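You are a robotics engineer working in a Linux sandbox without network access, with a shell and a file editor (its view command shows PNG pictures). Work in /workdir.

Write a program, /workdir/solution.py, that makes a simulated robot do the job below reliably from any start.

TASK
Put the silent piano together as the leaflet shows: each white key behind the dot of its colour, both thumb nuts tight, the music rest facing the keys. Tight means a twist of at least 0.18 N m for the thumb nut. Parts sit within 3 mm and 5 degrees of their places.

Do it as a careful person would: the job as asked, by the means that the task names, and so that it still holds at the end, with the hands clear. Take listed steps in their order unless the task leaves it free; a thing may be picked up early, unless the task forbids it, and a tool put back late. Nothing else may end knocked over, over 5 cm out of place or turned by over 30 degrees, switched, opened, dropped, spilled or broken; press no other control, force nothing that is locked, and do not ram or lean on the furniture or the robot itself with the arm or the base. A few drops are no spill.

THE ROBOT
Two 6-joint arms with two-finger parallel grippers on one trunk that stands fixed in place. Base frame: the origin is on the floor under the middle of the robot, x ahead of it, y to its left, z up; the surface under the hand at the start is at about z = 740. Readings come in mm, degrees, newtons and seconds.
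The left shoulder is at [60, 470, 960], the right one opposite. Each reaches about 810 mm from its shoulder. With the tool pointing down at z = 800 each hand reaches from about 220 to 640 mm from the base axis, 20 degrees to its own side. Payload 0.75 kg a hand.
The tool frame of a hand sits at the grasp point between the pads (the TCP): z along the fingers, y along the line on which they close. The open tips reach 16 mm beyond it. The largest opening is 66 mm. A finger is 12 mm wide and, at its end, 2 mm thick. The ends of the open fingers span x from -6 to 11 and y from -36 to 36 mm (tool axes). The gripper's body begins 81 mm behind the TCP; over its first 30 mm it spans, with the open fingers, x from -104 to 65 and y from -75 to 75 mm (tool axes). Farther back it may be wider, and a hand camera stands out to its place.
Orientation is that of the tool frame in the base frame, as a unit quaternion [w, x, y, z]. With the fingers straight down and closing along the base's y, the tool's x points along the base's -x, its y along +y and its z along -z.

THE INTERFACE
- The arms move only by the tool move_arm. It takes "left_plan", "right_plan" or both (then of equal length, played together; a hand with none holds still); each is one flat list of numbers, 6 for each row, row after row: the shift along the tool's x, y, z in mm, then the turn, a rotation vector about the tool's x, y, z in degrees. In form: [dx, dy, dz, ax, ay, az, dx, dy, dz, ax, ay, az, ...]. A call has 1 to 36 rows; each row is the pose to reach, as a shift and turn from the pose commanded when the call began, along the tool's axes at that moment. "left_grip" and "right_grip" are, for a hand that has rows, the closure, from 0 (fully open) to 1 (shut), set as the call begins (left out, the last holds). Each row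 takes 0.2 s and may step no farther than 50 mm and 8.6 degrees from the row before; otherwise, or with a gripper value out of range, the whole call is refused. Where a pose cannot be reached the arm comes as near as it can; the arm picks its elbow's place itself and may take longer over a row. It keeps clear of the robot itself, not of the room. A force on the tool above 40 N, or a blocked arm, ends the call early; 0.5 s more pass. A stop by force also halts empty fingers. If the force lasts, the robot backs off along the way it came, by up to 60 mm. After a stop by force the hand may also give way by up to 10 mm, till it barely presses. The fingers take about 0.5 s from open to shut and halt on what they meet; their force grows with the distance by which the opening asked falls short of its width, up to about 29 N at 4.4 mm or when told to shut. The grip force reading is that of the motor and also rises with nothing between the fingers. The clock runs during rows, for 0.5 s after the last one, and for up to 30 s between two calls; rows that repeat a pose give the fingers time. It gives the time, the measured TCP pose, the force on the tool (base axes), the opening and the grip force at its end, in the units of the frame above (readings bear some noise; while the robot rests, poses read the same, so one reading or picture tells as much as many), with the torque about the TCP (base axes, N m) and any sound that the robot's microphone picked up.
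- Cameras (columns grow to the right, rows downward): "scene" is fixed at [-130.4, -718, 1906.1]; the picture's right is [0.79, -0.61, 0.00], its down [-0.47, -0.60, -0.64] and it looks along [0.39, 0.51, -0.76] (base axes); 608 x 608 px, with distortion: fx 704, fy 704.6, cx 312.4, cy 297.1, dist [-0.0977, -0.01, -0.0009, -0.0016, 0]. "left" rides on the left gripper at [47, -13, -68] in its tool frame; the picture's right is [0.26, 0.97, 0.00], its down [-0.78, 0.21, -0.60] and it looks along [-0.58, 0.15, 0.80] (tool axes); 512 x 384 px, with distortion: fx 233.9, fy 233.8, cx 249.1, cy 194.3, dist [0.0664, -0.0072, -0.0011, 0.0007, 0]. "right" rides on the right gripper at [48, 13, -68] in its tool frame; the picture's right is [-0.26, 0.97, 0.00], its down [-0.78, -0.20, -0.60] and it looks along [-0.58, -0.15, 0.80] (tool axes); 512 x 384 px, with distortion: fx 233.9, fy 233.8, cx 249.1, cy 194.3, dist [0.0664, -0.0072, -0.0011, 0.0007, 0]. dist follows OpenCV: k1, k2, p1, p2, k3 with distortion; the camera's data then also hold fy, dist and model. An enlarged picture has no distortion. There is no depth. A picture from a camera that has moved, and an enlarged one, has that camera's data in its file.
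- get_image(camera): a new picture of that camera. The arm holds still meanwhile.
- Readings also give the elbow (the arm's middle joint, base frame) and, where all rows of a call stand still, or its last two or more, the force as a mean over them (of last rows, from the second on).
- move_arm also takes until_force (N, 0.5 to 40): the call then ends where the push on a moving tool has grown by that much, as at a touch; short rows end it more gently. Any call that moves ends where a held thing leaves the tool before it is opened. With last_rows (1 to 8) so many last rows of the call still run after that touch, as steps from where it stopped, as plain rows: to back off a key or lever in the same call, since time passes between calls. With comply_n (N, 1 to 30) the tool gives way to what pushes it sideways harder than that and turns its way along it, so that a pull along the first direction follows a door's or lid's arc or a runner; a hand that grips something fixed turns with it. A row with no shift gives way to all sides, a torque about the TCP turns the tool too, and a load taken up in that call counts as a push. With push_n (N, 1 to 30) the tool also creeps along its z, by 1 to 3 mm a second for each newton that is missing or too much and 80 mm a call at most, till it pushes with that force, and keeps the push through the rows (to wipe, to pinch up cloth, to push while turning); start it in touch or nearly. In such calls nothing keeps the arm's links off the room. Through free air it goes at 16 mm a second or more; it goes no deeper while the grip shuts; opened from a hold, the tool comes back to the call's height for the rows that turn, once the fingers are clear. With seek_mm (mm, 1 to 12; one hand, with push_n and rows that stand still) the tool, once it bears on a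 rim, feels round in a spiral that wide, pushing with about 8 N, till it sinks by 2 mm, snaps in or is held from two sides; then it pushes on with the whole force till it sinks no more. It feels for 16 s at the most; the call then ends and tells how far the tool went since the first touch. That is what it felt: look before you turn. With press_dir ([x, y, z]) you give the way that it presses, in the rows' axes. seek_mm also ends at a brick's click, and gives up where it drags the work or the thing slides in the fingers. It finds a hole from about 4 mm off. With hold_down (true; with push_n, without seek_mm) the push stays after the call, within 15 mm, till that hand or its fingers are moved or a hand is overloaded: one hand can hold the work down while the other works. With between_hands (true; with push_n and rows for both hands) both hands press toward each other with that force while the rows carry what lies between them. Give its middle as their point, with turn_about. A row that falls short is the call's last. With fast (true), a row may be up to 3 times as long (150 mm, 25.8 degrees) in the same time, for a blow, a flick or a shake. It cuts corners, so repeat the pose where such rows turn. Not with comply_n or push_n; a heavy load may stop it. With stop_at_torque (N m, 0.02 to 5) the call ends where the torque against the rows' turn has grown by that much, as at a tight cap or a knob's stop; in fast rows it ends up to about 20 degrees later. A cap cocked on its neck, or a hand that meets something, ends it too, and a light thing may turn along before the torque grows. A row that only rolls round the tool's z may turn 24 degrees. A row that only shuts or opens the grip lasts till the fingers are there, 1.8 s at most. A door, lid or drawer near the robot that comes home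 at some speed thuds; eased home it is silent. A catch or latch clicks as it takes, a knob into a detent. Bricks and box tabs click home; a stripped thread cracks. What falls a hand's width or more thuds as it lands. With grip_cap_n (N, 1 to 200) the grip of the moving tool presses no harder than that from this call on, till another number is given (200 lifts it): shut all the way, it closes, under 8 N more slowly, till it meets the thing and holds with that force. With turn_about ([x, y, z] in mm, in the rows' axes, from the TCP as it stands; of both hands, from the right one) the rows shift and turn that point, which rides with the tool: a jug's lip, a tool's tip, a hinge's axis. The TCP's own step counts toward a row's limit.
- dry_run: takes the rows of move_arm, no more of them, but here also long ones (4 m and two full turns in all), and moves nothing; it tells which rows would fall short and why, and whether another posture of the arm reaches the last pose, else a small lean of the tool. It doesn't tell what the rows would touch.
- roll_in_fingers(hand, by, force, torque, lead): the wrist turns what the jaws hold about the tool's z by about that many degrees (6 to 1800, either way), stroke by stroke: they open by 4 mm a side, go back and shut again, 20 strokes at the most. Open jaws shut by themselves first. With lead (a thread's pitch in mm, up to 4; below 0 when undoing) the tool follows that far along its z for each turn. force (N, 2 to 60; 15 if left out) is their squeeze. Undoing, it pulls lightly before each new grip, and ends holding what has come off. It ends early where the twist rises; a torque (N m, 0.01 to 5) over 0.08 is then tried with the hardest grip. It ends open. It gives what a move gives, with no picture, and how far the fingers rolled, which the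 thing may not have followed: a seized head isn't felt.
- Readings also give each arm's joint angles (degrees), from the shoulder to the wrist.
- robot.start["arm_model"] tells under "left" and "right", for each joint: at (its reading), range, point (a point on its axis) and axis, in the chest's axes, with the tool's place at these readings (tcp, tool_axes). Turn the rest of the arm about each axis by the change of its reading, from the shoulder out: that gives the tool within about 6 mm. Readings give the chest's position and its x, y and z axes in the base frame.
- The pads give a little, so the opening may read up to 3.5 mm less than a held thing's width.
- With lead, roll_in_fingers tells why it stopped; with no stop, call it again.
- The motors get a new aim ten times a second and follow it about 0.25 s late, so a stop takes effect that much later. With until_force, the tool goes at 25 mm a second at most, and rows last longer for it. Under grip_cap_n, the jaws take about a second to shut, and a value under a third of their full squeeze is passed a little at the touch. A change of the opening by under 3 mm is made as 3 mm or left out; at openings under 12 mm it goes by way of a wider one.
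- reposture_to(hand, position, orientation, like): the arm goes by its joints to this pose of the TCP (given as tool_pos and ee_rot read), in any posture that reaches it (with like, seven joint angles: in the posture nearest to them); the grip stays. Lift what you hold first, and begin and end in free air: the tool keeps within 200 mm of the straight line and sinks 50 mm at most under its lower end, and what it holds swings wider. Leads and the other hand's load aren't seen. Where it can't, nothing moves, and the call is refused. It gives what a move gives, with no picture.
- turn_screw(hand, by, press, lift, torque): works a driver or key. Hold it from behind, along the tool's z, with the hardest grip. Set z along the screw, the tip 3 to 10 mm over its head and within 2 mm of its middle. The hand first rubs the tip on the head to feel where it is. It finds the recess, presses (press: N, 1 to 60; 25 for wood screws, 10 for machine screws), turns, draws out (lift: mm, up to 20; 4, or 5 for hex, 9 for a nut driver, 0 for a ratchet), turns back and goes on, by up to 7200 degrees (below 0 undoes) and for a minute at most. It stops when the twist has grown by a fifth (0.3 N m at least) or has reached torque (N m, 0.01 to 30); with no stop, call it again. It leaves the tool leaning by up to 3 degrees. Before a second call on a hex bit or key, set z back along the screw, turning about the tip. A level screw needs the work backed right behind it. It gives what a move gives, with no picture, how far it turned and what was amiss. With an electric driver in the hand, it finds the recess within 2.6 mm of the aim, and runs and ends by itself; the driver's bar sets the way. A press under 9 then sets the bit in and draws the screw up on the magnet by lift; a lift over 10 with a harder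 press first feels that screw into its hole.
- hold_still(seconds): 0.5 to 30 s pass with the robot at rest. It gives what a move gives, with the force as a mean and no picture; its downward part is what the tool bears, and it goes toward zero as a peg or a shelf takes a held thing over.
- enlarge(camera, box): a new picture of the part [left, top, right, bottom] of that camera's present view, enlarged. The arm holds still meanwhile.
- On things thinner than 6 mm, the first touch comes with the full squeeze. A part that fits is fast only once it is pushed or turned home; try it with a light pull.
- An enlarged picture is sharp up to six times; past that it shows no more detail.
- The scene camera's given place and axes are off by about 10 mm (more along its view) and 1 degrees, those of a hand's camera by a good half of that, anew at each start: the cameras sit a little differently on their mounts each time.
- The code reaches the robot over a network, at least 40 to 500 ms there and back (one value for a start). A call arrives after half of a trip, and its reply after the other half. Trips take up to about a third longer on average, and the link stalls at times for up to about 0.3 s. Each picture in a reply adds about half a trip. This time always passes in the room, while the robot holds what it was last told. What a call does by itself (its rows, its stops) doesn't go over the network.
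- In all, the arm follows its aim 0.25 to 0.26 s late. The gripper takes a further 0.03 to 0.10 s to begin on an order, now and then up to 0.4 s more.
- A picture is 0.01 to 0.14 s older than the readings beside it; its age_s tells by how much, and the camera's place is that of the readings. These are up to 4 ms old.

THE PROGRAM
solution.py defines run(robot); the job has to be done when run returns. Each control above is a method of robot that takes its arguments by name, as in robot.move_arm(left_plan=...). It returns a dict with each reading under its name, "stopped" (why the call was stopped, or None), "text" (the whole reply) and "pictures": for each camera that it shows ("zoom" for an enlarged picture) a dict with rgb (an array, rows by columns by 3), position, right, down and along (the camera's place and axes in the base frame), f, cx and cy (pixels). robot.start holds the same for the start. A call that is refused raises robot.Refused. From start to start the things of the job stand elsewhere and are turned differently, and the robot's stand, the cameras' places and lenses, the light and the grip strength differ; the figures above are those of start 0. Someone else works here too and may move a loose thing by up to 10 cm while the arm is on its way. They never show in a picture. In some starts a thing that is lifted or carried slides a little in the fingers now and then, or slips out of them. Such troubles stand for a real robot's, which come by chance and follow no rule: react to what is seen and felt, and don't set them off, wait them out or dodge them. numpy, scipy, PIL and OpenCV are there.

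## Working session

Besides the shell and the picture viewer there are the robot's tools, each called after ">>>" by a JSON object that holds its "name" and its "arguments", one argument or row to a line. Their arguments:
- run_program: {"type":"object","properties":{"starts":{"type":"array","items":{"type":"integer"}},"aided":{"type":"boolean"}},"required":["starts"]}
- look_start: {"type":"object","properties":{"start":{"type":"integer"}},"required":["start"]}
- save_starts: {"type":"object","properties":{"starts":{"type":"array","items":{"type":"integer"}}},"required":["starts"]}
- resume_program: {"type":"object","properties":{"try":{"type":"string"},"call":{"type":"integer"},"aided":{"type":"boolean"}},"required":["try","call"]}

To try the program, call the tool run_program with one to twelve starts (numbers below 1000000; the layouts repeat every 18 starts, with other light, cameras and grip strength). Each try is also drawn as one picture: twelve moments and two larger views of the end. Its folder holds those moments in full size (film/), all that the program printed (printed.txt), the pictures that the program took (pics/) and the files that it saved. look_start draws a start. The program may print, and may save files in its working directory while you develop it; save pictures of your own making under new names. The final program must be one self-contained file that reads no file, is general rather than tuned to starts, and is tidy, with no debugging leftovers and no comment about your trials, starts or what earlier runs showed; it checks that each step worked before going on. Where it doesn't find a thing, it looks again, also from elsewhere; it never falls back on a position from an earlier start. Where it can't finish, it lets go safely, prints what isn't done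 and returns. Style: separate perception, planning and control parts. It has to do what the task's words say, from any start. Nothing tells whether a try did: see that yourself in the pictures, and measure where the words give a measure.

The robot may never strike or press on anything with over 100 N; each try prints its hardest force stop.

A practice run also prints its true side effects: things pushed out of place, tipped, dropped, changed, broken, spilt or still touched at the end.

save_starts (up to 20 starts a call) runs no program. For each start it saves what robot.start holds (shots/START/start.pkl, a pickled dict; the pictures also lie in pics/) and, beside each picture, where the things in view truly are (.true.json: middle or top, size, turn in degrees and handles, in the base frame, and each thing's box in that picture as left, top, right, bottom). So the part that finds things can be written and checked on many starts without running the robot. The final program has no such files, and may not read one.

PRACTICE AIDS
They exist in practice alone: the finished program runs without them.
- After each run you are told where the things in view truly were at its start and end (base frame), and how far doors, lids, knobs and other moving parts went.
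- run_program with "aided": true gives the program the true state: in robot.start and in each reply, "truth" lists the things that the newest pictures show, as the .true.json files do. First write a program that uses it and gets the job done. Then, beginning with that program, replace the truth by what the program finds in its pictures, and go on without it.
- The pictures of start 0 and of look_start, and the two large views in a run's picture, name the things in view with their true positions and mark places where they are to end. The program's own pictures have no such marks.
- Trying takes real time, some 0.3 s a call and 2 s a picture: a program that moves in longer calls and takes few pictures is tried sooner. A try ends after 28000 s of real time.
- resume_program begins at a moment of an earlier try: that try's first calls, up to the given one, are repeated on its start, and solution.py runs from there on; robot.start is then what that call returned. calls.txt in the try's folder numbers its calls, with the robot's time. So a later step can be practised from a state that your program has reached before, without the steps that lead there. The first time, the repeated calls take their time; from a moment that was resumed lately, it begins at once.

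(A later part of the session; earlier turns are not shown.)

>>> {"name": "run_program", "arguments": {
  "starts": [61,59,62,63,79,97,73,76,77,80,81,75],
  "aided": true
}}

```text
start 61: the program ran to its end; ended at 1698 s after 743 calls; force stops 0; side effects: none; picture: runs/021_start61/film.png
truly, at the start (base frame, mm): key bed middle [533.0, 51.0, 772.0], turned -87.0 degrees; red dot key middle [453.0, 428.0, 747.0], turned -92.0 degrees; black key middle [543.0, -227.0, 753.0], turned -93.0 degrees; orange dot key middle [507.0, 213.0, 747.0], turned -90.0 degrees; black key middle [583.0, -268.0, 753.0], turned -91.0 degrees; yellow dot key middle [534.0, 310.0, 747.0], turned -94.0 degrees; green dot key middle [518.0, -175.0, 747.0], turned -90.0 degrees; black key middle [565.0, -306.0, 753.0], turned -86.0 degrees; teal dot key middle [484.0, 579.0, 747.0], turned 145.0 degrees; black key middle [542.0, -347.0, 753.0], turned -90.0 degrees; blue dot key middle [567.0, -119.0, 747.0], turned -89.0 degrees; black key middle [572.0, -415.0, 753.0], turned -101.0 degrees; purple dot key middle [524.0, 372.0, 747.0], turned -85.0 degrees; pink dot key middle [569.0, 259.0, 747.0], turned -89.0 degrees; key rail middle [353.0, 219.0, 752.0], turned -89.0 degrees; music rest middle [395.0, -277.0, 782.0], turned -80.0 degrees
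truly, at the end (base frame, mm): key bed middle [509.0, 55.0, 772.0], turned -91.0 degrees; red dot key middle [518.0, 137.0, 771.0], turned -90.0 degrees; black key middle [542.0, 127.0, 777.0], turned -90.0 degrees; orange dot key middle [518.0, 113.0, 771.0], turned -91.0 degrees; black key middle [542.0, 99.0, 777.0], turned -90.0 degrees; yellow dot key middle [518.0, 89.0, 771.0], turned -90.0 degrees; green dot key middle [517.0, 66.0, 771.0], turned -90.0 degrees; black key middle [542.0, 57.0, 777.0], turned -91.0 degrees; teal dot key middle [517.0, 42.0, 771.0], turned -90.0 degrees; black key middle [542.0, 30.0, 777.0], turned -91.0 degrees; blue dot key middle [517.0, 19.0, 771.0], turned -91.0 degrees; black key middle [541.0, 4.0, 777.0], turned -91.0 degrees; purple dot key middle [517.0, -4.0, 771.0], turned -91.0 degrees; pink dot key middle [516.0, -28.0, 771.0], turned -91.0 degrees; key rail middle [551.0, 55.0, 796.0], turned -91.0 degrees; music rest middle [553.0, 54.0, 840.0], turned -91.0 degrees
survey 162; white 574; black 1013; rail 1058; A thumb nut takes 0.34 N m.
A thumb nut takes 0.41 N m.
nut 1586; rest 1690; real 8144 cpu 142 pics 182 mem 224

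start 59: the program ran to its end; ended at 1778 s after 782 calls; force stops 0; side effects: none; picture: runs/021_start59/film.png
truly, at the start (base frame, mm): key bed middle [495.0, -91.0, 772.0], turned -93.0 degrees; red dot key middle [523.0, 276.0, 747.0], turned -89.0 degrees; black key middle [605.0, -375.0, 753.0], turned -93.0 degrees; orange dot key middle [518.0, 67.0, 747.0], turned -90.0 degrees; black key middle [573.0, -411.0, 753.0], turned -92.0 degrees; yellow dot key middle [543.0, 175.0, 747.0], turned -86.0 degrees; green dot key middle [558.0, -320.0, 747.0], turned -91.0 degrees; black key middle [561.0, -463.0, 753.0], turned -89.0 degrees; teal dot key middle [677.0, 339.0, 747.0], turned -97.0 degrees; black key middle [566.0, -494.0, 753.0], turned -90.0 degrees; blue dot key middle [503.0, -250.0, 747.0], turned -90.0 degrees; black key middle [505.0, -561.0, 753.0], turned -108.0 degrees; purple dot key middle [518.0, 231.0, 747.0], turned -90.0 degrees; pink dot key middle [450.0, 120.0, 747.0], turned -86.0 degrees; key rail middle [342.0, 290.0, 752.0], turned 79.0 degrees; music rest middle [333.0, -448.0, 782.0], turned -95.0 degrees
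truly, at the end (base frame, mm): key bed middle [473.0, -98.0, 772.0], turned -91.0 degrees; red dot key middle [482.0, -16.0, 771.0], turned -91.0 degrees; black key middle [506.0, -122.0, 777.0], turned -91.0 degrees; orange dot key middle [483.0, -39.0, 771.0], turned -91.0 degrees; black key middle [505.0, -149.0, 777.0], turned -91.0 degrees; yellow dot key middle [482.0, -63.0, 771.0], turned -91.0 degrees; green dot key middle [482.0, -86.0, 771.0], turned -91.0 degrees; black key middle [507.0, -54.0, 777.0], turned -91.0 degrees; teal dot key middle [481.0, -110.0, 771.0], turned -91.0 degrees; black key middle [507.0, -26.0, 777.0], turned -91.0 degrees; blue dot key middle [481.0, -133.0, 771.0], turned -91.0 degrees; black key middle [506.0, -95.0, 777.0], turned -91.0 degrees; purple dot key middle [481.0, -157.0, 771.0], turned -91.0 degrees; pink dot key middle [480.0, -181.0, 771.0], turned -91.0 degrees; key rail middle [515.0, -99.0, 796.0], turned -91.0 degrees; music rest middle [518.0, -99.0, 840.0], turned -91.0 degrees
survey 162; Setback: the orange key or its neighbour has moved.
Setback: the orange key isn't where it was.
Setback: the orange key or its neighbour has moved.
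Setback: the left arm was stopped in row 7 (left hand): the held thing left the tool; the commanded pose is now the measured one.
white 699; black 936; Setback: the right arm was stopped in row 8 (right hand): the held thing left the tool; the commanded pose is now the measured one.
Setback: the key rail or its neighbour has moved.
Setback: the key rail isn't where it was.
Setback: the key rail or its neighbour has moved.
Setback: the key rail or its neighbour has moved.
rail 1211; A thumb nut takes 0.41 N m.
A thumb nut takes 0.39 N m.
nut 1709; rest 1771; real 8025 cpu 199 pics 197 mem 255

start 62: the program ran to its end; ended at 1715 s after 831 calls; force stops 0; side effects: none; picture: runs/021_start62/film.png
truly, at the start (base frame, mm): key bed middle [462.0, -92.0, 772.0], turned -91.0 degrees; red dot key middle [547.0, 294.0, 747.0], turned -86.0 degrees; black key middle [495.0, -373.0, 753.0], turned -96.0 degrees; orange dot key middle [484.0, 66.0, 747.0], turned -87.0 degrees; black key middle [503.0, -417.0, 753.0], turned -92.0 degrees; yellow dot key middle [460.0, 184.0, 747.0], turned -91.0 degrees; green dot key middle [492.0, -324.0, 747.0], turned -92.0 degrees; black key middle [507.0, -452.0, 753.0], turned -92.0 degrees; teal dot key middle [453.0, 436.0, 747.0], turned 47.0 degrees; black key middle [522.0, -489.0, 753.0], turned -88.0 degrees; blue dot key middle [475.0, -253.0, 747.0], turned -85.0 degrees; black key middle [564.0, -575.0, 753.0], turned -97.0 degrees; purple dot key middle [504.0, 237.0, 747.0], turned -89.0 degrees; pink dot key middle [469.0, 125.0, 747.0], turned -86.0 degrees; key rail middle [264.0, 235.0, 752.0], turned -90.0 degrees; music rest middle [305.0, -514.0, 782.0], turned -108.0 degrees
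truly, at the end (base frame, mm): key bed middle [443.0, -96.0, 772.0], turned -91.0 degrees; red dot key middle [453.0, -14.0, 771.0], turned -91.0 degrees; black key middle [475.0, -120.0, 777.0], turned -91.0 degrees; orange dot key middle [453.0, -38.0, 771.0], turned -91.0 degrees; black key middle [476.0, -93.0, 777.0], turned -91.0 degrees; yellow dot key middle [452.0, -61.0, 771.0], turned -91.0 degrees; green dot key middle [452.0, -84.0, 771.0], turned -91.0 degrees; black key middle [475.0, -147.0, 777.0], turned -91.0 degrees; teal dot key middle [451.0, -108.0, 771.0], turned -91.0 degrees; black key middle [477.0, -52.0, 777.0], turned -91.0 degrees; blue dot key middle [451.0, -131.0, 771.0], turned -91.0 degrees; black key middle [478.0, -24.0, 777.0], turned -91.0 degrees; purple dot key middle [450.0, -155.0, 771.0], turned -91.0 degrees; pink dot key middle [450.0, -179.0, 771.0], turned -91.0 degrees; key rail middle [486.0, -96.0, 796.0], turned -91.0 degrees; music rest middle [488.0, -96.0, 840.0], turned -91.0 degrees
survey 188; Setback: the blue key isn't where it was.
white 665; Setback: the black key doesn't lie as it was put down.
Setback: the black key or its neighbour has moved.
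Setback: the right arm was stopped in row 3 (right hand): the held thing left the tool; the commanded pose is now the measured one.
black 951; rail 1025; A thumb nut takes 0.44 N m.
A thumb nut takes 0.38 N m.
nut 1442; Setback: the music rest didn't go over its pins.
Setback: the music rest didn't go over its pins.
Setback: the music rest doesn't come over its pins.
Setback: the music rest didn't go over its pins.
Setback: the music rest didn't go over its pins.
Setback: the music rest isn't on its pins.
rest 1709; real 8738 cpu 178 pics 215 mem 253

start 63: the program ran to its end; ended at 1552 s after 767 calls; force stops 0; side effects: none; picture: runs/021_start63/film.png
truly, at the start (base frame, mm): key bed middle [532.0, -149.0, 772.0], turned -87.0 degrees; red dot key middle [514.0, 239.0, 747.0], turned -90.0 degrees; black key middle [552.0, -424.0, 753.0], turned -92.0 degrees; orange dot key middle [444.0, 32.0, 747.0], turned -84.0 degrees; black key middle [536.0, -464.0, 753.0], turned -90.0 degrees; yellow dot key middle [518.0, 127.0, 747.0], turned -90.0 degrees; green dot key middle [509.0, -380.0, 747.0], turned -93.0 degrees; black key middle [531.0, -513.0, 753.0], turned -87.0 degrees; teal dot key middle [509.0, 324.0, 747.0], turned -67.0 degrees; black key middle [519.0, -561.0, 753.0], turned -90.0 degrees; blue dot key middle [602.0, -324.0, 747.0], turned -95.0 degrees; black key middle [446.0, -613.0, 753.0], turned -98.0 degrees; purple dot key middle [563.0, 169.0, 747.0], turned -90.0 degrees; pink dot key middle [560.0, 86.0, 747.0], turned -89.0 degrees; key rail middle [343.0, 198.0, 752.0], turned -86.0 degrees; music rest middle [355.0, -489.0, 782.0], turned -96.0 degrees
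truly, at the end (base frame, mm): key bed middle [510.0, -151.0, 772.0], turned -88.0 degrees; red dot key middle [515.0, -69.0, 771.0], turned -88.0 degrees; black key middle [543.0, -147.0, 777.0], turned -88.0 degrees; orange dot key middle [516.0, -92.0, 771.0], turned -88.0 degrees; black key middle [540.0, -77.0, 777.0], turned -88.0 degrees; yellow dot key middle [517.0, -116.0, 771.0], turned -88.0 degrees; green dot key middle [518.0, -139.0, 771.0], turned -88.0 degrees; black key middle [541.0, -106.0, 777.0], turned -88.0 degrees; teal dot key middle [519.0, -163.0, 771.0], turned -88.0 degrees; black key middle [544.0, -174.0, 777.0], turned -88.0 degrees; blue dot key middle [520.0, -186.0, 771.0], turned -88.0 degrees; black key middle [545.0, -200.0, 777.0], turned -88.0 degrees; purple dot key middle [521.0, -210.0, 771.0], turned -88.0 degrees; pink dot key middle [522.0, -233.0, 771.0], turned -88.0 degrees; key rail middle [553.0, -150.0, 796.0], turned -88.0 degrees; music rest middle [555.0, -150.0, 840.0], turned -88.0 degrees
survey 187; white 604; black 870; Setback: the key rail didn't go over its pins.
Setback: the key rail didn't go over its pins.
rail 1032; A thumb nut takes 0.50 N m.
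A thumb nut takes 0.47 N m.
nut 1486; rest 1545; real 8286 cpu 169 pics 203 mem 236

start 79: the program ran to its end; ended at 1576 s after 832 calls; force stops 0; side effects: none; picture: runs/021_start79/film.png
truly, at the start (base frame, mm): key bed middle [533.0, 50.0, 772.0], turned -87.0 degrees; red dot key middle [453.0, 428.0, 747.0], turned -92.0 degrees; black key middle [543.0, -227.0, 753.0], turned -93.0 degrees; orange dot key middle [507.0, 212.0, 747.0], turned -90.0 degrees; black key middle [583.0, -268.0, 753.0], turned -91.0 degrees; yellow dot key middle [534.0, 310.0, 747.0], turned -94.0 degrees; green dot key middle [518.0, -175.0, 747.0], turned -90.0 degrees; black key middle [565.0, -306.0, 753.0], turned -86.0 degrees; teal dot key middle [484.0, 579.0, 747.0], turned 145.0 degrees; black key middle [542.0, -347.0, 753.0], turned -90.0 degrees; blue dot key middle [567.0, -119.0, 747.0], turned -89.0 degrees; black key middle [572.0, -415.0, 753.0], turned -101.0 degrees; purple dot key middle [524.0, 372.0, 747.0], turned -85.0 degrees; pink dot key middle [569.0, 258.0, 747.0], turned -89.0 degrees; key rail middle [353.0, 219.0, 752.0], turned -89.0 degrees; music rest middle [395.0, -277.0, 782.0], turned -80.0 degrees
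truly, at the end (base frame, mm): key bed middle [510.0, 54.0, 772.0], turned -91.0 degrees; red dot key middle [519.0, 136.0, 771.0], turned -91.0 degrees; black key middle [544.0, 127.0, 777.0], turned -90.0 degrees; orange dot key middle [519.0, 113.0, 771.0], turned -91.0 degrees; black key middle [544.0, 98.0, 777.0], turned -91.0 degrees; yellow dot key middle [519.0, 90.0, 771.0], turned -91.0 degrees; green dot key middle [519.0, 66.0, 771.0], turned -91.0 degrees; black key middle [542.0, 4.0, 777.0], turned -91.0 degrees; teal dot key middle [518.0, 43.0, 771.0], turned -91.0 degrees; black key middle [543.0, 57.0, 777.0], turned -91.0 degrees; blue dot key middle [518.0, 19.0, 771.0], turned -91.0 degrees; black key middle [543.0, 30.0, 777.0], turned -91.0 degrees; purple dot key middle [518.0, -4.0, 771.0], turned -91.0 degrees; pink dot key middle [517.0, -28.0, 771.0], turned -91.0 degrees; key rail middle [552.0, 55.0, 796.0], turned -91.0 degrees; music rest middle [555.0, 54.0, 840.0], turned -91.0 degrees
survey 130; white 485; Setback: the black key isn't on its pins.
Setback: the black key or its neighbour has moved.
Setback: the black key isn't on its pins.
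Setback: the black key isn't where it was.
Setback: the right arm was stopped in row 5 (right hand): the held thing left the tool; the commanded pose is now the measured one.
black 934; Setback: the key rail or its neighbour has moved.
Setback: the key rail isn't where it was.
rail 1017; A thumb nut takes 0.41 N m.
A thumb nut takes 0.48 N m.
nut 1478; rest 1570; real 7263 cpu 191 pics 207 mem 252

start 97: the program ran to its end; ended at 1629 s after 845 calls; force stops 0; side effects: none; picture: runs/021_start97/film.png
truly, at the start (base frame, mm): key bed middle [533.0, 50.0, 772.0], turned -87.0 degrees; red dot key middle [453.0, 428.0, 747.0], turned -92.0 degrees; black key middle [543.0, -227.0, 753.0], turned -93.0 degrees; orange dot key middle [507.0, 212.0, 747.0], turned -90.0 degrees; black key middle [583.0, -268.0, 753.0], turned -91.0 degrees; yellow dot key middle [534.0, 310.0, 747.0], turned -94.0 degrees; green dot key middle [518.0, -175.0, 747.0], turned -90.0 degrees; black key middle [565.0, -306.0, 753.0], turned -86.0 degrees; teal dot key middle [484.0, 579.0, 747.0], turned 145.0 degrees; black key middle [542.0, -347.0, 753.0], turned -90.0 degrees; blue dot key middle [567.0, -119.0, 747.0], turned -89.0 degrees; black key middle [572.0, -415.0, 753.0], turned -101.0 degrees; purple dot key middle [524.0, 372.0, 747.0], turned -85.0 degrees; pink dot key middle [569.0, 258.0, 747.0], turned -89.0 degrees; key rail middle [353.0, 219.0, 752.0], turned -89.0 degrees; music rest middle [395.0, -277.0, 782.0], turned -80.0 degrees
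truly, at the end (base frame, mm): key bed middle [509.0, 52.0, 772.0], turned -90.0 degrees; red dot key middle [517.0, 134.0, 771.0], turned -90.0 degrees; black key middle [542.0, 124.0, 777.0], turned -90.0 degrees; orange dot key middle [517.0, 110.0, 771.0], turned -90.0 degrees; black key middle [542.0, 96.0, 777.0], turned -90.0 degrees; yellow dot key middle [517.0, 87.0, 771.0], turned -90.0 degrees; green dot key middle [518.0, 63.0, 771.0], turned -90.0 degrees; black key middle [542.0, 55.0, 777.0], turned -90.0 degrees; teal dot key middle [518.0, 40.0, 771.0], turned -90.0 degrees; black key middle [542.0, 28.0, 777.0], turned -90.0 degrees; blue dot key middle [518.0, 16.0, 771.0], turned -90.0 degrees; black key middle [542.0, 1.0, 777.0], turned -90.0 degrees; purple dot key middle [518.0, -7.0, 771.0], turned -90.0 degrees; pink dot key middle [518.0, -31.0, 771.0], turned -90.0 degrees; key rail middle [551.0, 53.0, 796.0], turned -90.0 degrees; music rest middle [553.0, 52.0, 840.0], turned -90.0 degrees
survey 127; Setback: the yellow key or its neighbour has moved.
Setback: the yellow key isn't where it was.
Setback: the right arm was stopped in row 5 (right hand): the held thing left the tool; the commanded pose is now the measured one.
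white 539; Setback: the left arm was stopped in row 1 (left hand): the held thing left the tool; the commanded pose is now the measured one.
Setback: the black key isn't on its pins.
Setback: the black key or its neighbour has moved.
Setback: the black key or its neighbour has moved.
Setback: the black key isn't where it was.
Setback: the black key or its neighbour has moved.
Setback: the black key or its neighbour has moved.
Setback: the left arm was stopped in row 4 (left hand): the held thing left the tool; the commanded pose is now the measured one.
black 1038; rail 1084; A thumb nut takes 0.37 N m.
A thumb nut takes 0.38 N m.
nut 1530; rest 1623; real 7659 cpu 201 pics 209 mem 247

start 73: the program ran to its end; ended at 2309 s after 630 calls; force stops 0; side effects: kb key7 on the floor; picture: runs/021_start73/film.png
truly, at the start (base frame, mm): key bed middle [519.0, -164.0, 772.0], turned -91.0 degrees; red dot key middle [517.0, 227.0, 747.0], turned -94.0 degrees; black key middle [576.0, -418.0, 753.0], turned -87.0 degrees; orange dot key middle [533.0, 10.0, 747.0], turned -87.0 degrees; black key middle [569.0, -462.0, 753.0], turned -91.0 degrees; yellow dot key middle [563.0, 117.0, 747.0], turned -92.0 degrees; green dot key middle [575.0, -363.0, 747.0], turned -95.0 degrees; black key middle [518.0, -497.0, 753.0], turned -87.0 degrees; teal dot key middle [578.0, 314.0, 747.0], turned -84.0 degrees; black key middle [570.0, -538.0, 753.0], turned -92.0 degrees; blue dot key middle [518.0, -315.0, 747.0], turned -90.0 degrees; black key middle [554.0, -599.0, 753.0], turned -82.0 degrees; purple dot key middle [534.0, 169.0, 747.0], turned -94.0 degrees; pink dot key middle [501.0, 60.0, 747.0], turned -93.0 degrees; key rail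 middle [322.0, 37.0, 752.0], turned -95.0 degrees; music rest middle [355.0, -501.0, 782.0], turned -60.0 degrees
truly, at the end (base frame, mm): key bed middle [519.0, -164.0, 772.0], turned -91.0 degrees; red dot key middle [528.0, -82.0, 771.0], turned -90.0 degrees; black key middle [576.0, -418.0, 753.0], turned -87.0 degrees; orange dot key middle [529.0, -105.0, 771.0], turned -90.0 degrees; black key middle [569.0, -462.0, 753.0], turned -91.0 degrees; yellow dot key middle [528.0, -129.0, 771.0], turned -90.0 degrees; green dot key middle [528.0, -152.0, 771.0], turned -90.0 degrees; black key middle [518.0, -497.0, 753.0], turned -87.0 degrees; teal dot key middle [332.0, 335.0, 7.0], turned -38.0 degrees; black key middle [570.0, -538.0, 753.0], turned -92.0 degrees; blue dot key middle [527.0, -200.0, 771.0], turned -91.0 degrees; black key middle [554.0, -599.0, 753.0], turned -82.0 degrees; purple dot key middle [527.0, -223.0, 771.0], turned -91.0 degrees; pink dot key middle [527.0, -247.0, 771.0], turned -90.0 degrees; key rail middle [322.0, 37.0, 752.0], turned -95.0 degrees; music rest middle [355.0, -501.0, 782.0], turned -60.0 degrees
survey 207; Setback: the purple key isn't where it was.
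Setback: the right arm was stopped in row 15 (right hand): the held thing left the tool; the commanded pose is now the measured one.
Setback: the teal key is not to be seen.
Setback: the teal key is not to be seen.
Setback: the teal key is not to be seen.
Setback: the teal key is not to be seen.
Setback: the teal key is not to be seen.
Setback: the teal key is not to be seen.
ing else {}))
    ~~~~~~~~~~^^^^^^^^^^^^^^^^^^^^^^^^^^^^^^^^^^^^^^^^^^^^^^^^^^^^^^^^^^^^^^^^^^^^^^^^^^
  File "solution.py", line 2095, in follow
    self.play(self.aims(self.paced(np.vstack([self.wanted, way]), pace)), **options)
    ~~~~~~~~~^^^^^^^^^^^^^^^^^^^^^^^^^^^^^^^^^^^^^^^^^^^^^^^^^^^^^^^^^^^^^^^^^^^^^^^
  File "solution.py", line 2056, in play
    reply = self.order(self.robot.move_arm, **{f"{self.hand}_plan": plan}, **options)
  File "solution.py", line 2003, in order
    reply = control(**arguments)
  File "solution.py", line 2861, in f
    if LOG.get('clock', 0) > CAP[0]: raise TimeoutError('cap')
                                     ^^^^^^^^^^^^^^^^^^^^^^^^^
TimeoutError: cap

real 6969 cpu 769 pics 219 mem 241

start 76: the program ran to its end; ended at 1465 s after 710 calls; force stops 0; side effects: none; picture: runs/021_start76/film.png
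truly, at the start (base frame, mm): key bed middle [512.0, -148.0, 772.0], turned -86.0 degrees; red dot key middle [528.0, 263.0, 747.0], turned -90.0 degrees; black key middle [528.0, -423.0, 753.0], turned -95.0 degrees; orange dot key middle [517.0, 17.0, 747.0], turned -90.0 degrees; black key middle [498.0, -469.0, 753.0], turned -91.0 degrees; yellow dot key middle [513.0, 138.0, 747.0], turned -93.0 degrees; green dot key middle [492.0, -364.0, 747.0], turned -87.0 degrees; black key middle [532.0, -508.0, 753.0], turned -91.0 degrees; teal dot key middle [590.0, 333.0, 747.0], turned 79.0 degrees; black key middle [537.0, -551.0, 753.0], turned -92.0 degrees; blue dot key middle [518.0, -315.0, 747.0], turned -90.0 degrees; black key middle [623.0, -624.0, 753.0], turned -66.0 degrees; purple dot key middle [517.0, 181.0, 747.0], turned -90.0 degrees; pink dot key middle [535.0, 71.0, 747.0], turned -95.0 degrees; key rail middle [349.0, 197.0, 752.0], turned -95.0 degrees; music rest middle [374.0, -576.0, 782.0], turned -72.0 degrees
truly, at the end (base frame, mm): key bed middle [494.0, -153.0, 772.0], turned -86.0 degrees; red dot key middle [496.0, -70.0, 771.0], turned -86.0 degrees; black key middle [526.0, -147.0, 777.0], turned -86.0 degrees; orange dot key middle [498.0, -94.0, 771.0], turned -86.0 degrees; black key middle [530.0, -201.0, 777.0], turned -86.0 degrees; yellow dot key middle [500.0, -117.0, 771.0], turned -86.0 degrees; green dot key middle [501.0, -140.0, 771.0], turned -86.0 degrees; black key middle [522.0, -78.0, 777.0], turned -86.0 degrees; teal dot key middle [503.0, -164.0, 771.0], turned -86.0 degrees; black key middle [528.0, -174.0, 777.0], turned -86.0 degrees; blue dot key middle [505.0, -187.0, 771.0], turned -86.0 degrees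; black key middle [524.0, -106.0, 777.0], turned -86.0 degrees; purple dot key middle [506.0, -211.0, 771.0], turned -86.0 degrees; pink dot key middle [508.0, -235.0, 771.0], turned -86.0 degrees; key rail middle [536.0, -150.0, 796.0], turned -86.0 degrees; music rest middle [538.0, -150.0, 840.0], turned -86.0 degrees
survey 165; white 588; black 814; rail 864; A thumb nut takes 0.30 N m.
A thumb nut takes 0.45 N m.
nut 1316; Setback: the music rest isn't where it was.
rest 1458; real 7054 cpu 167 pics 185 mem 241

start 77: the program ran to its end; ended at 1597 s after 794 calls; force stops 0; side effects: none; picture: runs/021_start77/film.png
truly, at the start (base frame, mm): key bed middle [495.0, -91.0, 772.0], turned -93.0 degrees; red dot key middle [523.0, 276.0, 747.0], turned -89.0 degrees; black key middle [605.0, -375.0, 753.0], turned -93.0 degrees; orange dot key middle [517.0, 67.0, 747.0], turned -90.0 degrees; black key middle [573.0, -411.0, 753.0], turned -92.0 degrees; yellow dot key middle [543.0, 175.0, 747.0], turned -86.0 degrees; green dot key middle [558.0, -319.0, 747.0], turned -91.0 degrees; black key middle [561.0, -463.0, 753.0], turned -89.0 degrees; teal dot key middle [677.0, 339.0, 747.0], turned -97.0 degrees; black key middle [567.0, -494.0, 753.0], turned -90.0 degrees; blue dot key middle [503.0, -250.0, 747.0], turned -90.0 degrees; black key middle [506.0, -561.0, 753.0], turned -108.0 degrees; purple dot key middle [517.0, 231.0, 747.0], turned -90.0 degrees; pink dot key middle [450.0, 120.0, 747.0], turned -86.0 degrees; key rail middle [342.0, 290.0, 752.0], turned 79.0 degrees; music rest middle [333.0, -448.0, 782.0], turned -95.0 degrees
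truly, at the end (base frame, mm): key bed middle [472.0, -95.0, 772.0], turned -93.0 degrees; red dot key middle [484.0, -13.0, 771.0], turned -93.0 degrees; black key middle [504.0, -120.0, 777.0], turned -92.0 degrees; orange dot key middle [483.0, -36.0, 771.0], turned -93.0 degrees; black key middle [504.0, -93.0, 777.0], turned -92.0 degrees; yellow dot key middle [482.0, -60.0, 771.0], turned -93.0 degrees; green dot key middle [480.0, -83.0, 771.0], turned -93.0 degrees; black key middle [507.0, -51.0, 777.0], turned -93.0 degrees; teal dot key middle [479.0, -107.0, 771.0], turned -93.0 degrees; black key middle [508.0, -23.0, 777.0], turned -93.0 degrees; blue dot key middle [479.0, -130.0, 771.0], turned -93.0 degrees; black key middle [502.0, -146.0, 777.0], turned -93.0 degrees; purple dot key middle [478.0, -154.0, 771.0], turned -93.0 degrees; pink dot key middle [476.0, -177.0, 771.0], turned -93.0 degrees; key rail middle [514.0, -97.0, 796.0], turned -93.0 degrees; music rest middle [515.0, -97.0, 840.0], turned -93.0 degrees
survey 194; white 722; black 949; rail 1048; A thumb nut takes 0.36 N m.
A thumb nut takes 0.37 N m.
nut 1526; rest 1590; real 8022 cpu 148 pics 201 mem 229

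start 80: the program ran to its end; ended at 1264 s after 705 calls; force stops 0; side effects: none; picture: runs/021_start80/film.png
truly, at the start (base frame, mm): key bed middle [462.0, -92.0, 772.0], turned -91.0 degrees; red dot key middle [547.0, 294.0, 747.0], turned -86.0 degrees; black key middle [495.0, -373.0, 753.0], turned -96.0 degrees; orange dot key middle [484.0, 66.0, 747.0], turned -87.0 degrees; black key middle [503.0, -417.0, 753.0], turned -92.0 degrees; yellow dot key middle [460.0, 184.0, 747.0], turned -91.0 degrees; green dot key middle [492.0, -324.0, 747.0], turned -92.0 degrees; black key middle [507.0, -452.0, 753.0], turned -92.0 degrees; teal dot key middle [453.0, 436.0, 747.0], turned 47.0 degrees; black key middle [522.0, -489.0, 753.0], turned -88.0 degrees; blue dot key middle [475.0, -253.0, 747.0], turned -85.0 degrees; black key middle [564.0, -575.0, 753.0], turned -97.0 degrees; purple dot key middle [504.0, 237.0, 747.0], turned -89.0 degrees; pink dot key middle [469.0, 125.0, 747.0], turned -86.0 degrees; key rail middle [264.0, 235.0, 752.0], turned -90.0 degrees; music rest middle [305.0, -514.0, 782.0], turned -108.0 degrees
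truly, at the end (base frame, mm): key bed middle [441.0, -98.0, 772.0], turned -92.0 degrees; red dot key middle [452.0, -16.0, 771.0], turned -92.0 degrees; black key middle [474.0, -96.0, 777.0], turned -92.0 degrees; orange dot key middle [451.0, -40.0, 771.0], turned -92.0 degrees; black key middle [473.0, -123.0, 777.0], turned -92.0 degrees; yellow dot key middle [451.0, -63.0, 771.0], turned -92.0 degrees; green dot key middle [450.0, -87.0, 771.0], turned -92.0 degrees; black key middle [472.0, -149.0, 777.0], turned -92.0 degrees; teal dot key middle [449.0, -110.0, 771.0], turned -92.0 degrees; black key middle [475.0, -54.0, 777.0], turned -92.0 degrees; blue dot key middle [448.0, -134.0, 771.0], turned -92.0 degrees; black key middle [476.0, -27.0, 777.0], turned -92.0 degrees; purple dot key middle [447.0, -157.0, 771.0], turned -92.0 degrees; pink dot key middle [446.0, -180.0, 771.0], turned -92.0 degrees; key rail middle [483.0, -99.0, 796.0], turned 88.0 degrees; music rest middle [580.0, -102.0, 792.0], turned -90.0 degrees
survey 135; white 529; black 714; Setback: the key rail isn't where it was.
rail 800; A thumb nut takes 0.37 N m.
A thumb nut takes 0.32 N m.
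nut 1168; Setback: the music rest isn't on its pins.
Setback: the music rest isn't where it was.
Setback: no hand can get at the music rest.
Setback: no hand can get at the music rest.
Setback: no hand can get at the music rest.
Setback: no hand can get at the music rest.
Setback: no hand can get at the music rest.
Setback: no hand can get at the music rest.
Setback: no hand can get at the music rest.
Setback: no hand can get at the music rest.
Setback: no hand can get at the music rest.
Setback: no hand can get at the music rest.
Setback: no hand can get at the music rest.
Setback: no hand can get at the music rest.
Setback: no hand can get at the music rest.
Setback: no hand can get at the music rest.
Setback: no hand can get at the music rest.
rest FAILED (1 left) no hand can get at the music rest 1252; real 6526 cpu 152 pics 180 mem 249

start 81: the program ran to its end; ended at 1381 s after 723 calls; force stops 0; side effects: none; picture: runs/021_start81/film.png
truly, at the start (base frame, mm): key bed middle [532.0, -149.0, 772.0], turned -87.0 degrees; red dot key middle [514.0, 240.0, 747.0], turned -90.0 degrees; black key middle [552.0, -424.0, 753.0], turned -92.0 degrees; orange dot key middle [444.0, 32.0, 747.0], turned -84.0 degrees; black key middle [536.0, -464.0, 753.0], turned -90.0 degrees; yellow dot key middle [517.0, 128.0, 747.0], turned -90.0 degrees; green dot key middle [509.0, -380.0, 747.0], turned -93.0 degrees; black key middle [531.0, -513.0, 753.0], turned -87.0 degrees; teal dot key middle [509.0, 325.0, 747.0], turned -67.0 degrees; black key middle [519.0, -561.0, 753.0], turned -90.0 degrees; blue dot key middle [602.0, -324.0, 747.0], turned -95.0 degrees; black key middle [446.0, -613.0, 753.0], turned -98.0 degrees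; purple dot key middle [563.0, 169.0, 747.0], turned -90.0 degrees; pink dot key middle [560.0, 86.0, 747.0], turned -89.0 degrees; key rail middle [343.0, 198.0, 752.0], turned -86.0 degrees; music rest middle [355.0, -489.0, 782.0], turned -95.0 degrees
truly, at the end (base frame, mm): key bed middle [512.0, -151.0, 772.0], turned -87.0 degrees; red dot key middle [517.0, -68.0, 771.0], turned -87.0 degrees; black key middle [545.0, -146.0, 777.0], turned -87.0 degrees; orange dot key middle [518.0, -92.0, 771.0], turned -87.0 degrees; black key middle [542.0, -76.0, 777.0], turned -87.0 degrees; yellow dot key middle [519.0, -115.0, 771.0], turned -87.0 degrees; green dot key middle [520.0, -139.0, 771.0], turned -87.0 degrees; black key middle [543.0, -104.0, 777.0], turned -87.0 degrees; teal dot key middle [522.0, -162.0, 771.0], turned -87.0 degrees; black key middle [547.0, -172.0, 777.0], turned -87.0 degrees; blue dot key middle [523.0, -185.0, 771.0], turned -87.0 degrees; black key middle [548.0, -199.0, 777.0], turned -87.0 degrees; purple dot key middle [524.0, -209.0, 771.0], turned -87.0 degrees; pink dot key middle [525.0, -232.0, 771.0], turned -87.0 degrees; key rail middle [554.0, -150.0, 796.0], turned -87.0 degrees; music rest middle [557.0, -149.0, 840.0], turned -87.0 degrees
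survey 167; white 558; black 799; rail 873; A thumb nut takes 0.48 N m.
A thumb nut takes 0.51 N m.
nut 1295; rest 1375; real 6910 cpu 149 pics 188 mem 231

start 75: the program ran to its end; ended at 1453 s after 717 calls; force stops 0; side effects: none; picture: runs/021_start75/film.png
truly, at the start (base frame, mm): key bed middle [365.0, -41.0, 772.0], turned -86.0 degrees; red dot key middle [434.0, 327.0, 747.0], turned -88.0 degrees; black key middle [379.0, -326.0, 753.0], turned -89.0 degrees; orange dot key middle [408.0, 136.0, 747.0], turned -90.0 degrees; black key middle [445.0, -373.0, 753.0], turned -89.0 degrees; yellow dot key middle [430.0, 236.0, 747.0], turned -91.0 degrees; green dot key middle [435.0, -276.0, 747.0], turned -88.0 degrees; black key middle [422.0, -405.0, 753.0], turned -88.0 degrees; teal dot key middle [541.0, 385.0, 747.0], turned -97.0 degrees; black key middle [455.0, -446.0, 753.0], turned -91.0 degrees; blue dot key middle [427.0, -222.0, 747.0], turned -91.0 degrees; black key middle [567.0, -491.0, 753.0], turned -94.0 degrees; purple dot key middle [418.0, 281.0, 747.0], turned -90.0 degrees; pink dot key middle [426.0, 179.0, 747.0], turned -90.0 degrees; key rail middle [242.0, 233.0, 752.0], turned -94.0 degrees; music rest middle [257.0, -447.0, 782.0], turned -75.0 degrees
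truly, at the end (base frame, mm): key bed middle [345.0, -44.0, 772.0], turned -84.0 degrees; red dot key middle [345.0, 39.0, 771.0], turned -84.0 degrees; black key middle [380.0, -64.0, 777.0], turned -84.0 degrees; orange dot key middle [348.0, 15.0, 771.0], turned -84.0 degrees; black key middle [378.0, -37.0, 777.0], turned -84.0 degrees; yellow dot key middle [350.0, -8.0, 771.0], turned -84.0 degrees; green dot key middle [352.0, -31.0, 771.0], turned -84.0 degrees; black key middle [383.0, -91.0, 777.0], turned -84.0 degrees; teal dot key middle [355.0, -55.0, 771.0], turned -84.0 degrees; black key middle [370.0, 32.0, 777.0], turned -84.0 degrees; blue dot key middle [357.0, -78.0, 771.0], turned -84.0 degrees; black key middle [373.0, 4.0, 777.0], turned -84.0 degrees; purple dot key middle [360.0, -101.0, 771.0], turned -84.0 degrees; pink dot key middle [362.0, -125.0, 771.0], turned -84.0 degrees; key rail middle [388.0, -40.0, 796.0], turned -84.0 degrees; music rest middle [389.0, -39.0, 840.0], turned -83.0 degrees
survey 180; Setback: the pink key or its neighbour has moved.
white 572; black 808; Setback: the key rail or its neighbour has moved.
Setback: the key rail or its neighbour has moved.
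rail 902; A thumb nut takes 0.52 N m.
A thumb nut takes 0.46 N m.
nut 1375; rest 1448; real 7026 cpu 146 pics 184 mem 230
```

```bash
cd /workdir; grep -n "teal" runs/021_start73/notes.txt | head -12 | cut -c1-200; n=$(grep -n "left the tool" runs/021_start73/notes.txt | head -1 | cut -d: -f1); sed -n "$((n-22)),$((n+6))p" runs/021_start73/notes.txt | cut -c1-220
```

```text
237:[255 650] FETCH teal key left 0,54,9/12 yaw90 cost 1.7 at [589.51 323.12] relay to [361.22 -17.56]
238:[258 662]   confirm teal key pic 82 [-2.27 -1.19 -1.63  0.12 -0.    0.45] 222/0.86
242:[262 670] SET DOWN teal key [361.22 -17.56]
244:[267 682]   confirm teal key pic 84 [ 0.05 -0.01 -1.19 -0.04  0.01 -0.06] 206/0.97
245:[267 682] FETCH teal key right 0,38,10/22 yaw90 cost 0.1 at [357.87 -17.47] 
246:[271 696]   confirm teal key pic 85 [ 0.14 -3.51  1.39 -0.04 -0.01  0.01] 216/0.97
250:[275 703] INSERT teal key [10.07 20.   23.5 ] lift 0.0 q [  34.   48.   71.  -18.   45. -133.]
255:[281 716]   find_again teal key pic 87 None 7/0.07 10/0.11 12/0.06 6/0.46 0/0.00 31/0.15 10/0.10 0/0.00 8/0.08 0/0.00
256:[281 716] look right pic 87 doubt 0.44 missing ['teal ']
257:[283 728]   find_again teal key pic 88 None 0/0.00 12/0.08 4/0.08 3/0.07
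258:[283 728] look right pic 88 doubt 0.44 missing ['teal ']
259:[285 737]   find_again teal key pic 89 None 14/0.22 24/0.23 8/0.07 15/0.10 15/0.62 1/0.06 12/0.10 18/0.38 15/0.24 12/0.11 9/0.06 16/0.34 2/0.14 32/0.29
[251 643]   hold pic 80 [-0.2  -0.27  0.82  0.37  0.01  0.42] 134/1.00
[251 643]   bed pic 80 [-0.07 -0.4  -0.54  0.04  0.11  0.01] 182/0.91
[251 643]   offsets [ 0.17 -0.64  9.3  -0.61 -0.65  9.79]
[252 646]   lowered [ 0.33 -0.39  1.72 -0.34 -0.39  1.92]
[253 648]   grip 20.4 -> 20.5
[255 650]   bed pic 81 [-0.09 -0.17  0.26  0.05 -0.1  -0.04] 294/0.96
[255 650]   above_seat pic 81 1.285735792697267 [ 0.15 -0.34  0.69 -0.11 -0.34  1.29] 154/0.98 154/0.98 154/0.98
[255 650] SEATED red key
[255 650] FETCH teal key left 0,54,9/12 yaw90 cost 1.7 at [589.51 323.12] relay to [361.22 -17.56]
[258 662]   confirm teal key pic 82 [-2.27 -1.19 -1.63  0.12 -0.    0.45] 222/0.86
[259 666]   ease [ 0.3   1.24  0.49 -0.32  0.07 -0.12] dq [ 0.26 -0.09  0.06 -0.48 -0.03  0.59] [-1  1  1  1 -1 -1]
[260 668]   grip 0.0 -> 11.4
[262 670]   hold pic 83 [-0.31 -0.51 -0.45 -1.1  -0.2  -0.  ] 109/0.89
[262 670] SET DOWN teal key [361.22 -17.56]
[265 680]   grip 19.7 -> 19.4
[267 682]   confirm teal key pic 84 [ 0.05 -0.01 -1.19 -0.04  0.01 -0.06] 206/0.97
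[267 682] FETCH teal key right 0,38,10/22 yaw90 cost 0.1 at [357.87 -17.47] 
[271 696]   confirm teal key pic 85 [ 0.14 -3.51  1.39 -0.04 -0.01  0.01] 216/0.97
[272 700]   ease [-0.45 -0.2  -0.08 -0.04  0.1   0.2 ] dq [-0.02  0.01 -0.01  0.13  0.17 -0.27] [-1  1  1  1 -1 -1]
[273 701]   grip 0.0 -> 11.4
[275 703]   hold pic 86 [ 0.18  0.61 -0.    0.15  0.01  0.08] 131/1.00
[275 703] INSERT teal key [10.07 20.   23.5 ] lift 0.0 q [  34.   48.   71.  -18.   45. -133.]
[276 708] move_arm stopped in row 15 (right hand): the held thing left the tool; the commanded pose is now the measured one ['heard: thud, thud, thud', 'stopped in row 15 (right hand): the held thing left the tool; the c
[276 708] TROUBLE in insert the right arm was stopped in row 15 (right hand): the held thing left the tool; the commanded pose is now the measured one
[276 708] RECOVER
[278 710]   grip 0.0 -> 0.0
[281 716]   find_again teal key pic 87 None 7/0.07 10/0.11 12/0.06 6/0.46 0/0.00 31/0.15 10/0.10 0/0.00 8/0.08 0/0.00
[281 716] look right pic 87 doubt 0.44 missing ['teal ']
[283 728]   find_again teal key pic 88 None 0/0.00 12/0.08 4/0.08 3/0.07
```

```bash
cd /workdir; n=$(grep -n "FETCH music" runs/021_start80/notes.txt | head -1 | cut -d: -f1); sed -n "$n,$((n+45))p" runs/021_start80/notes.txt | cut -c1-220
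```

```text
[670 1193] FETCH music rest right 0,13,67/15 yaw180 cost 0.0 at [ 302.95 -512.7 ] 
[672 1198]   confirm music rest pic 167 [ 0.45  0.31  0.18  0.03 -0.01  0.31] 106/0.97
[673 1201]   ease [ 0.6  -0.09  1.05 -0.08  0.03  0.3 ] dq [ 0.1  -0.1  -0.22 -0.3   0.31  0.12] [-1  1  1  1 -1 -1]
[674 1202]   grip 0.0 -> 5.3
[676 1204]   hold pic 168 [-0.14  0.15 -0.03  0.05 -0.08 -0.16] 45/1.00
[676 1204] INSERT music rest [ 0. 43. 57.] lift 0.0 q [ 37.  42.  63.   9.  66. 123.]
[678 1210]   hold pic 169 [ 0.  0. -0.  0. -0.  0.] 0/0.00 0/0.00 0/0.00 0/0.00 0/0.00 0/0.00 0/0.00 0/0.00 0/0.00
[678 1210]   bed pic 169 [ 0.13  0.09  0.4  -0.07  0.   -0.01] 775/0.95
[678 1210]   offsets [ 2.16 -1.17 23.34  2.16 -1.41 24.33]
[679 1213]   ease [ 0.64 -0.01 -1.88 -0.08 -0.03 -0.05] dq [-0.01  0.23 -0.07 -0.08 -0.15  0.03] [-1  1  1  1 -1 -1]
[680 1213]   hold pic 170 [-0.  0.  0.  0. -0. -0.] 11/0.92 9/0.82 11/1.00 0/0.00 10/1.00 11/1.00 0/0.00 0/0.00 0/0.00
[680 1213]   bed pic 170 [-0.32  0.22  0.21  0.05 -0.   -0.03] 744/0.89
[680 1213]   offsets [ 0.4   0.55 11.37  0.4   0.51 11.52]
[680 1213]   LOWER
[682 1215]   hold pic 171 [ 0.  0.  0. -0. -0. -0.] 0/0.00 3/0.09 0/0.00 0/0.00 3/0.09 4/0.12 3/0.09 0/0.00 0/0.00
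[682 1215]   bed pic 171 [ 0.22 -0.22 -0.4  -0.05 -0.    0.02] 732/0.88
[682 1215]   offsets [0.16 4.43 8.12 0.15 3.37 6.81]
[683 1217]   RUB
[685 1220]   hold pic 172 [ 0.  0.  0.  0. -0. -0.] 0/0.00 0/0.00 0/0.00 0/0.00 0/0.00 0/0.00 0/0.00 0/0.00 0/0.00
[685 1220]   bed pic 172 [-0.09 -0.02 -0.07  0.02  0.    0.02] 724/0.89
[685 1220]   offsets [1.64 3.52 6.09 1.62 2.03 4.67]
[686 1222]   RUB
[688 1225]   hold pic 173 [ 0.  0.  0.  0. -0. -0.] 0/0.00 0/0.00 0/0.00 0/0.00 0/0.00 0/0.00 0/0.00 0/0.00 1/0.03
[688 1225]   bed pic 173 [ 0.07  0.13 -0.02  0.04 -0.01  0.04] 717/0.88
[688 1225]   offsets [2.37 3.82 5.37 2.35 2.23 4.31]
[689 1227]   RUB
[691 1230]   hold pic 174 [ 0.  0.  0. -0.  0. -0.] 0/0.00 0/0.00 0/0.00 0/0.00 0/0.00 0/0.00 0/0.00 0/0.00 0/0.00
[691 1230]   bed pic 174 [-0.14  0.12  0.17 -0.01  0.   -0.02] 708/0.87
[691 1230]   offsets [3.38 4.41 4.3  3.37 2.64 3.95]
[692 1232]   lowered [3.54 3.77 4.44 3.53 2.59 4.08]
[693 1232]   grip 16.0 -> 16.3
[695 1234]   bed pic 175 [ 0.33 -0.69 -0.35 -0.08 -0.07  0.2 ] 717/0.76
[695 1234]   above_seat pic 175 None [3.45 4.56 4.92 3.44 3.   4.42] 12/0.24 11/0.15 2/0.04
[697 1238]   bed pic 176 [-0.56  0.11  0.14 -0.11 -0.09 -0.14] 815/0.91
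[697 1238]   above_seat pic 176 None [3.99 4.21 4.95 3.98 2.93 4.27] 2/0.04 4/0.07 4/0.06
[699 1241]   bed pic 177 [0.02 0.36 0.03 0.08 0.09 0.09] 793/0.85
[699 1241]   above_seat pic 177 None [3.94 4.01 4.77 3.93 2.55 4.27] 2/0.04 10/0.15 10/0.15
[699 1241] TROUBLE in insert the music rest isn't on its pins
[699 1241] RECOVER
[699 1241] FETCH music rest right 0,13,67/15 yaw180 cost 0.5 at [ 487.07 -102.89] 
[701 1244] TROUBLE in confirm the music rest isn't where it was
[701 1244] RECOVER
[704 1252]   find_again music rest pic 179 (array([564., -77., 756.]), array([-0., -1.,  0.])) 12/0.11 7/0.09 26/0.30 2/0.03 9/0.23 2/0.04 2/0.05 0/0.00 0/0.00 4/0.09 31/0.30 58/1.00 30/0.15 57/1.00 39/0.20 46/0.48 0/0.0
[704 1252] look right pic 179 doubt 0.40 missing []
[704 1252] DRAG music rest [563.54 -76.5  756.19] [-0. -1.  0.]
[704 1252] TROUBLE in drag no hand can get at the music rest
```

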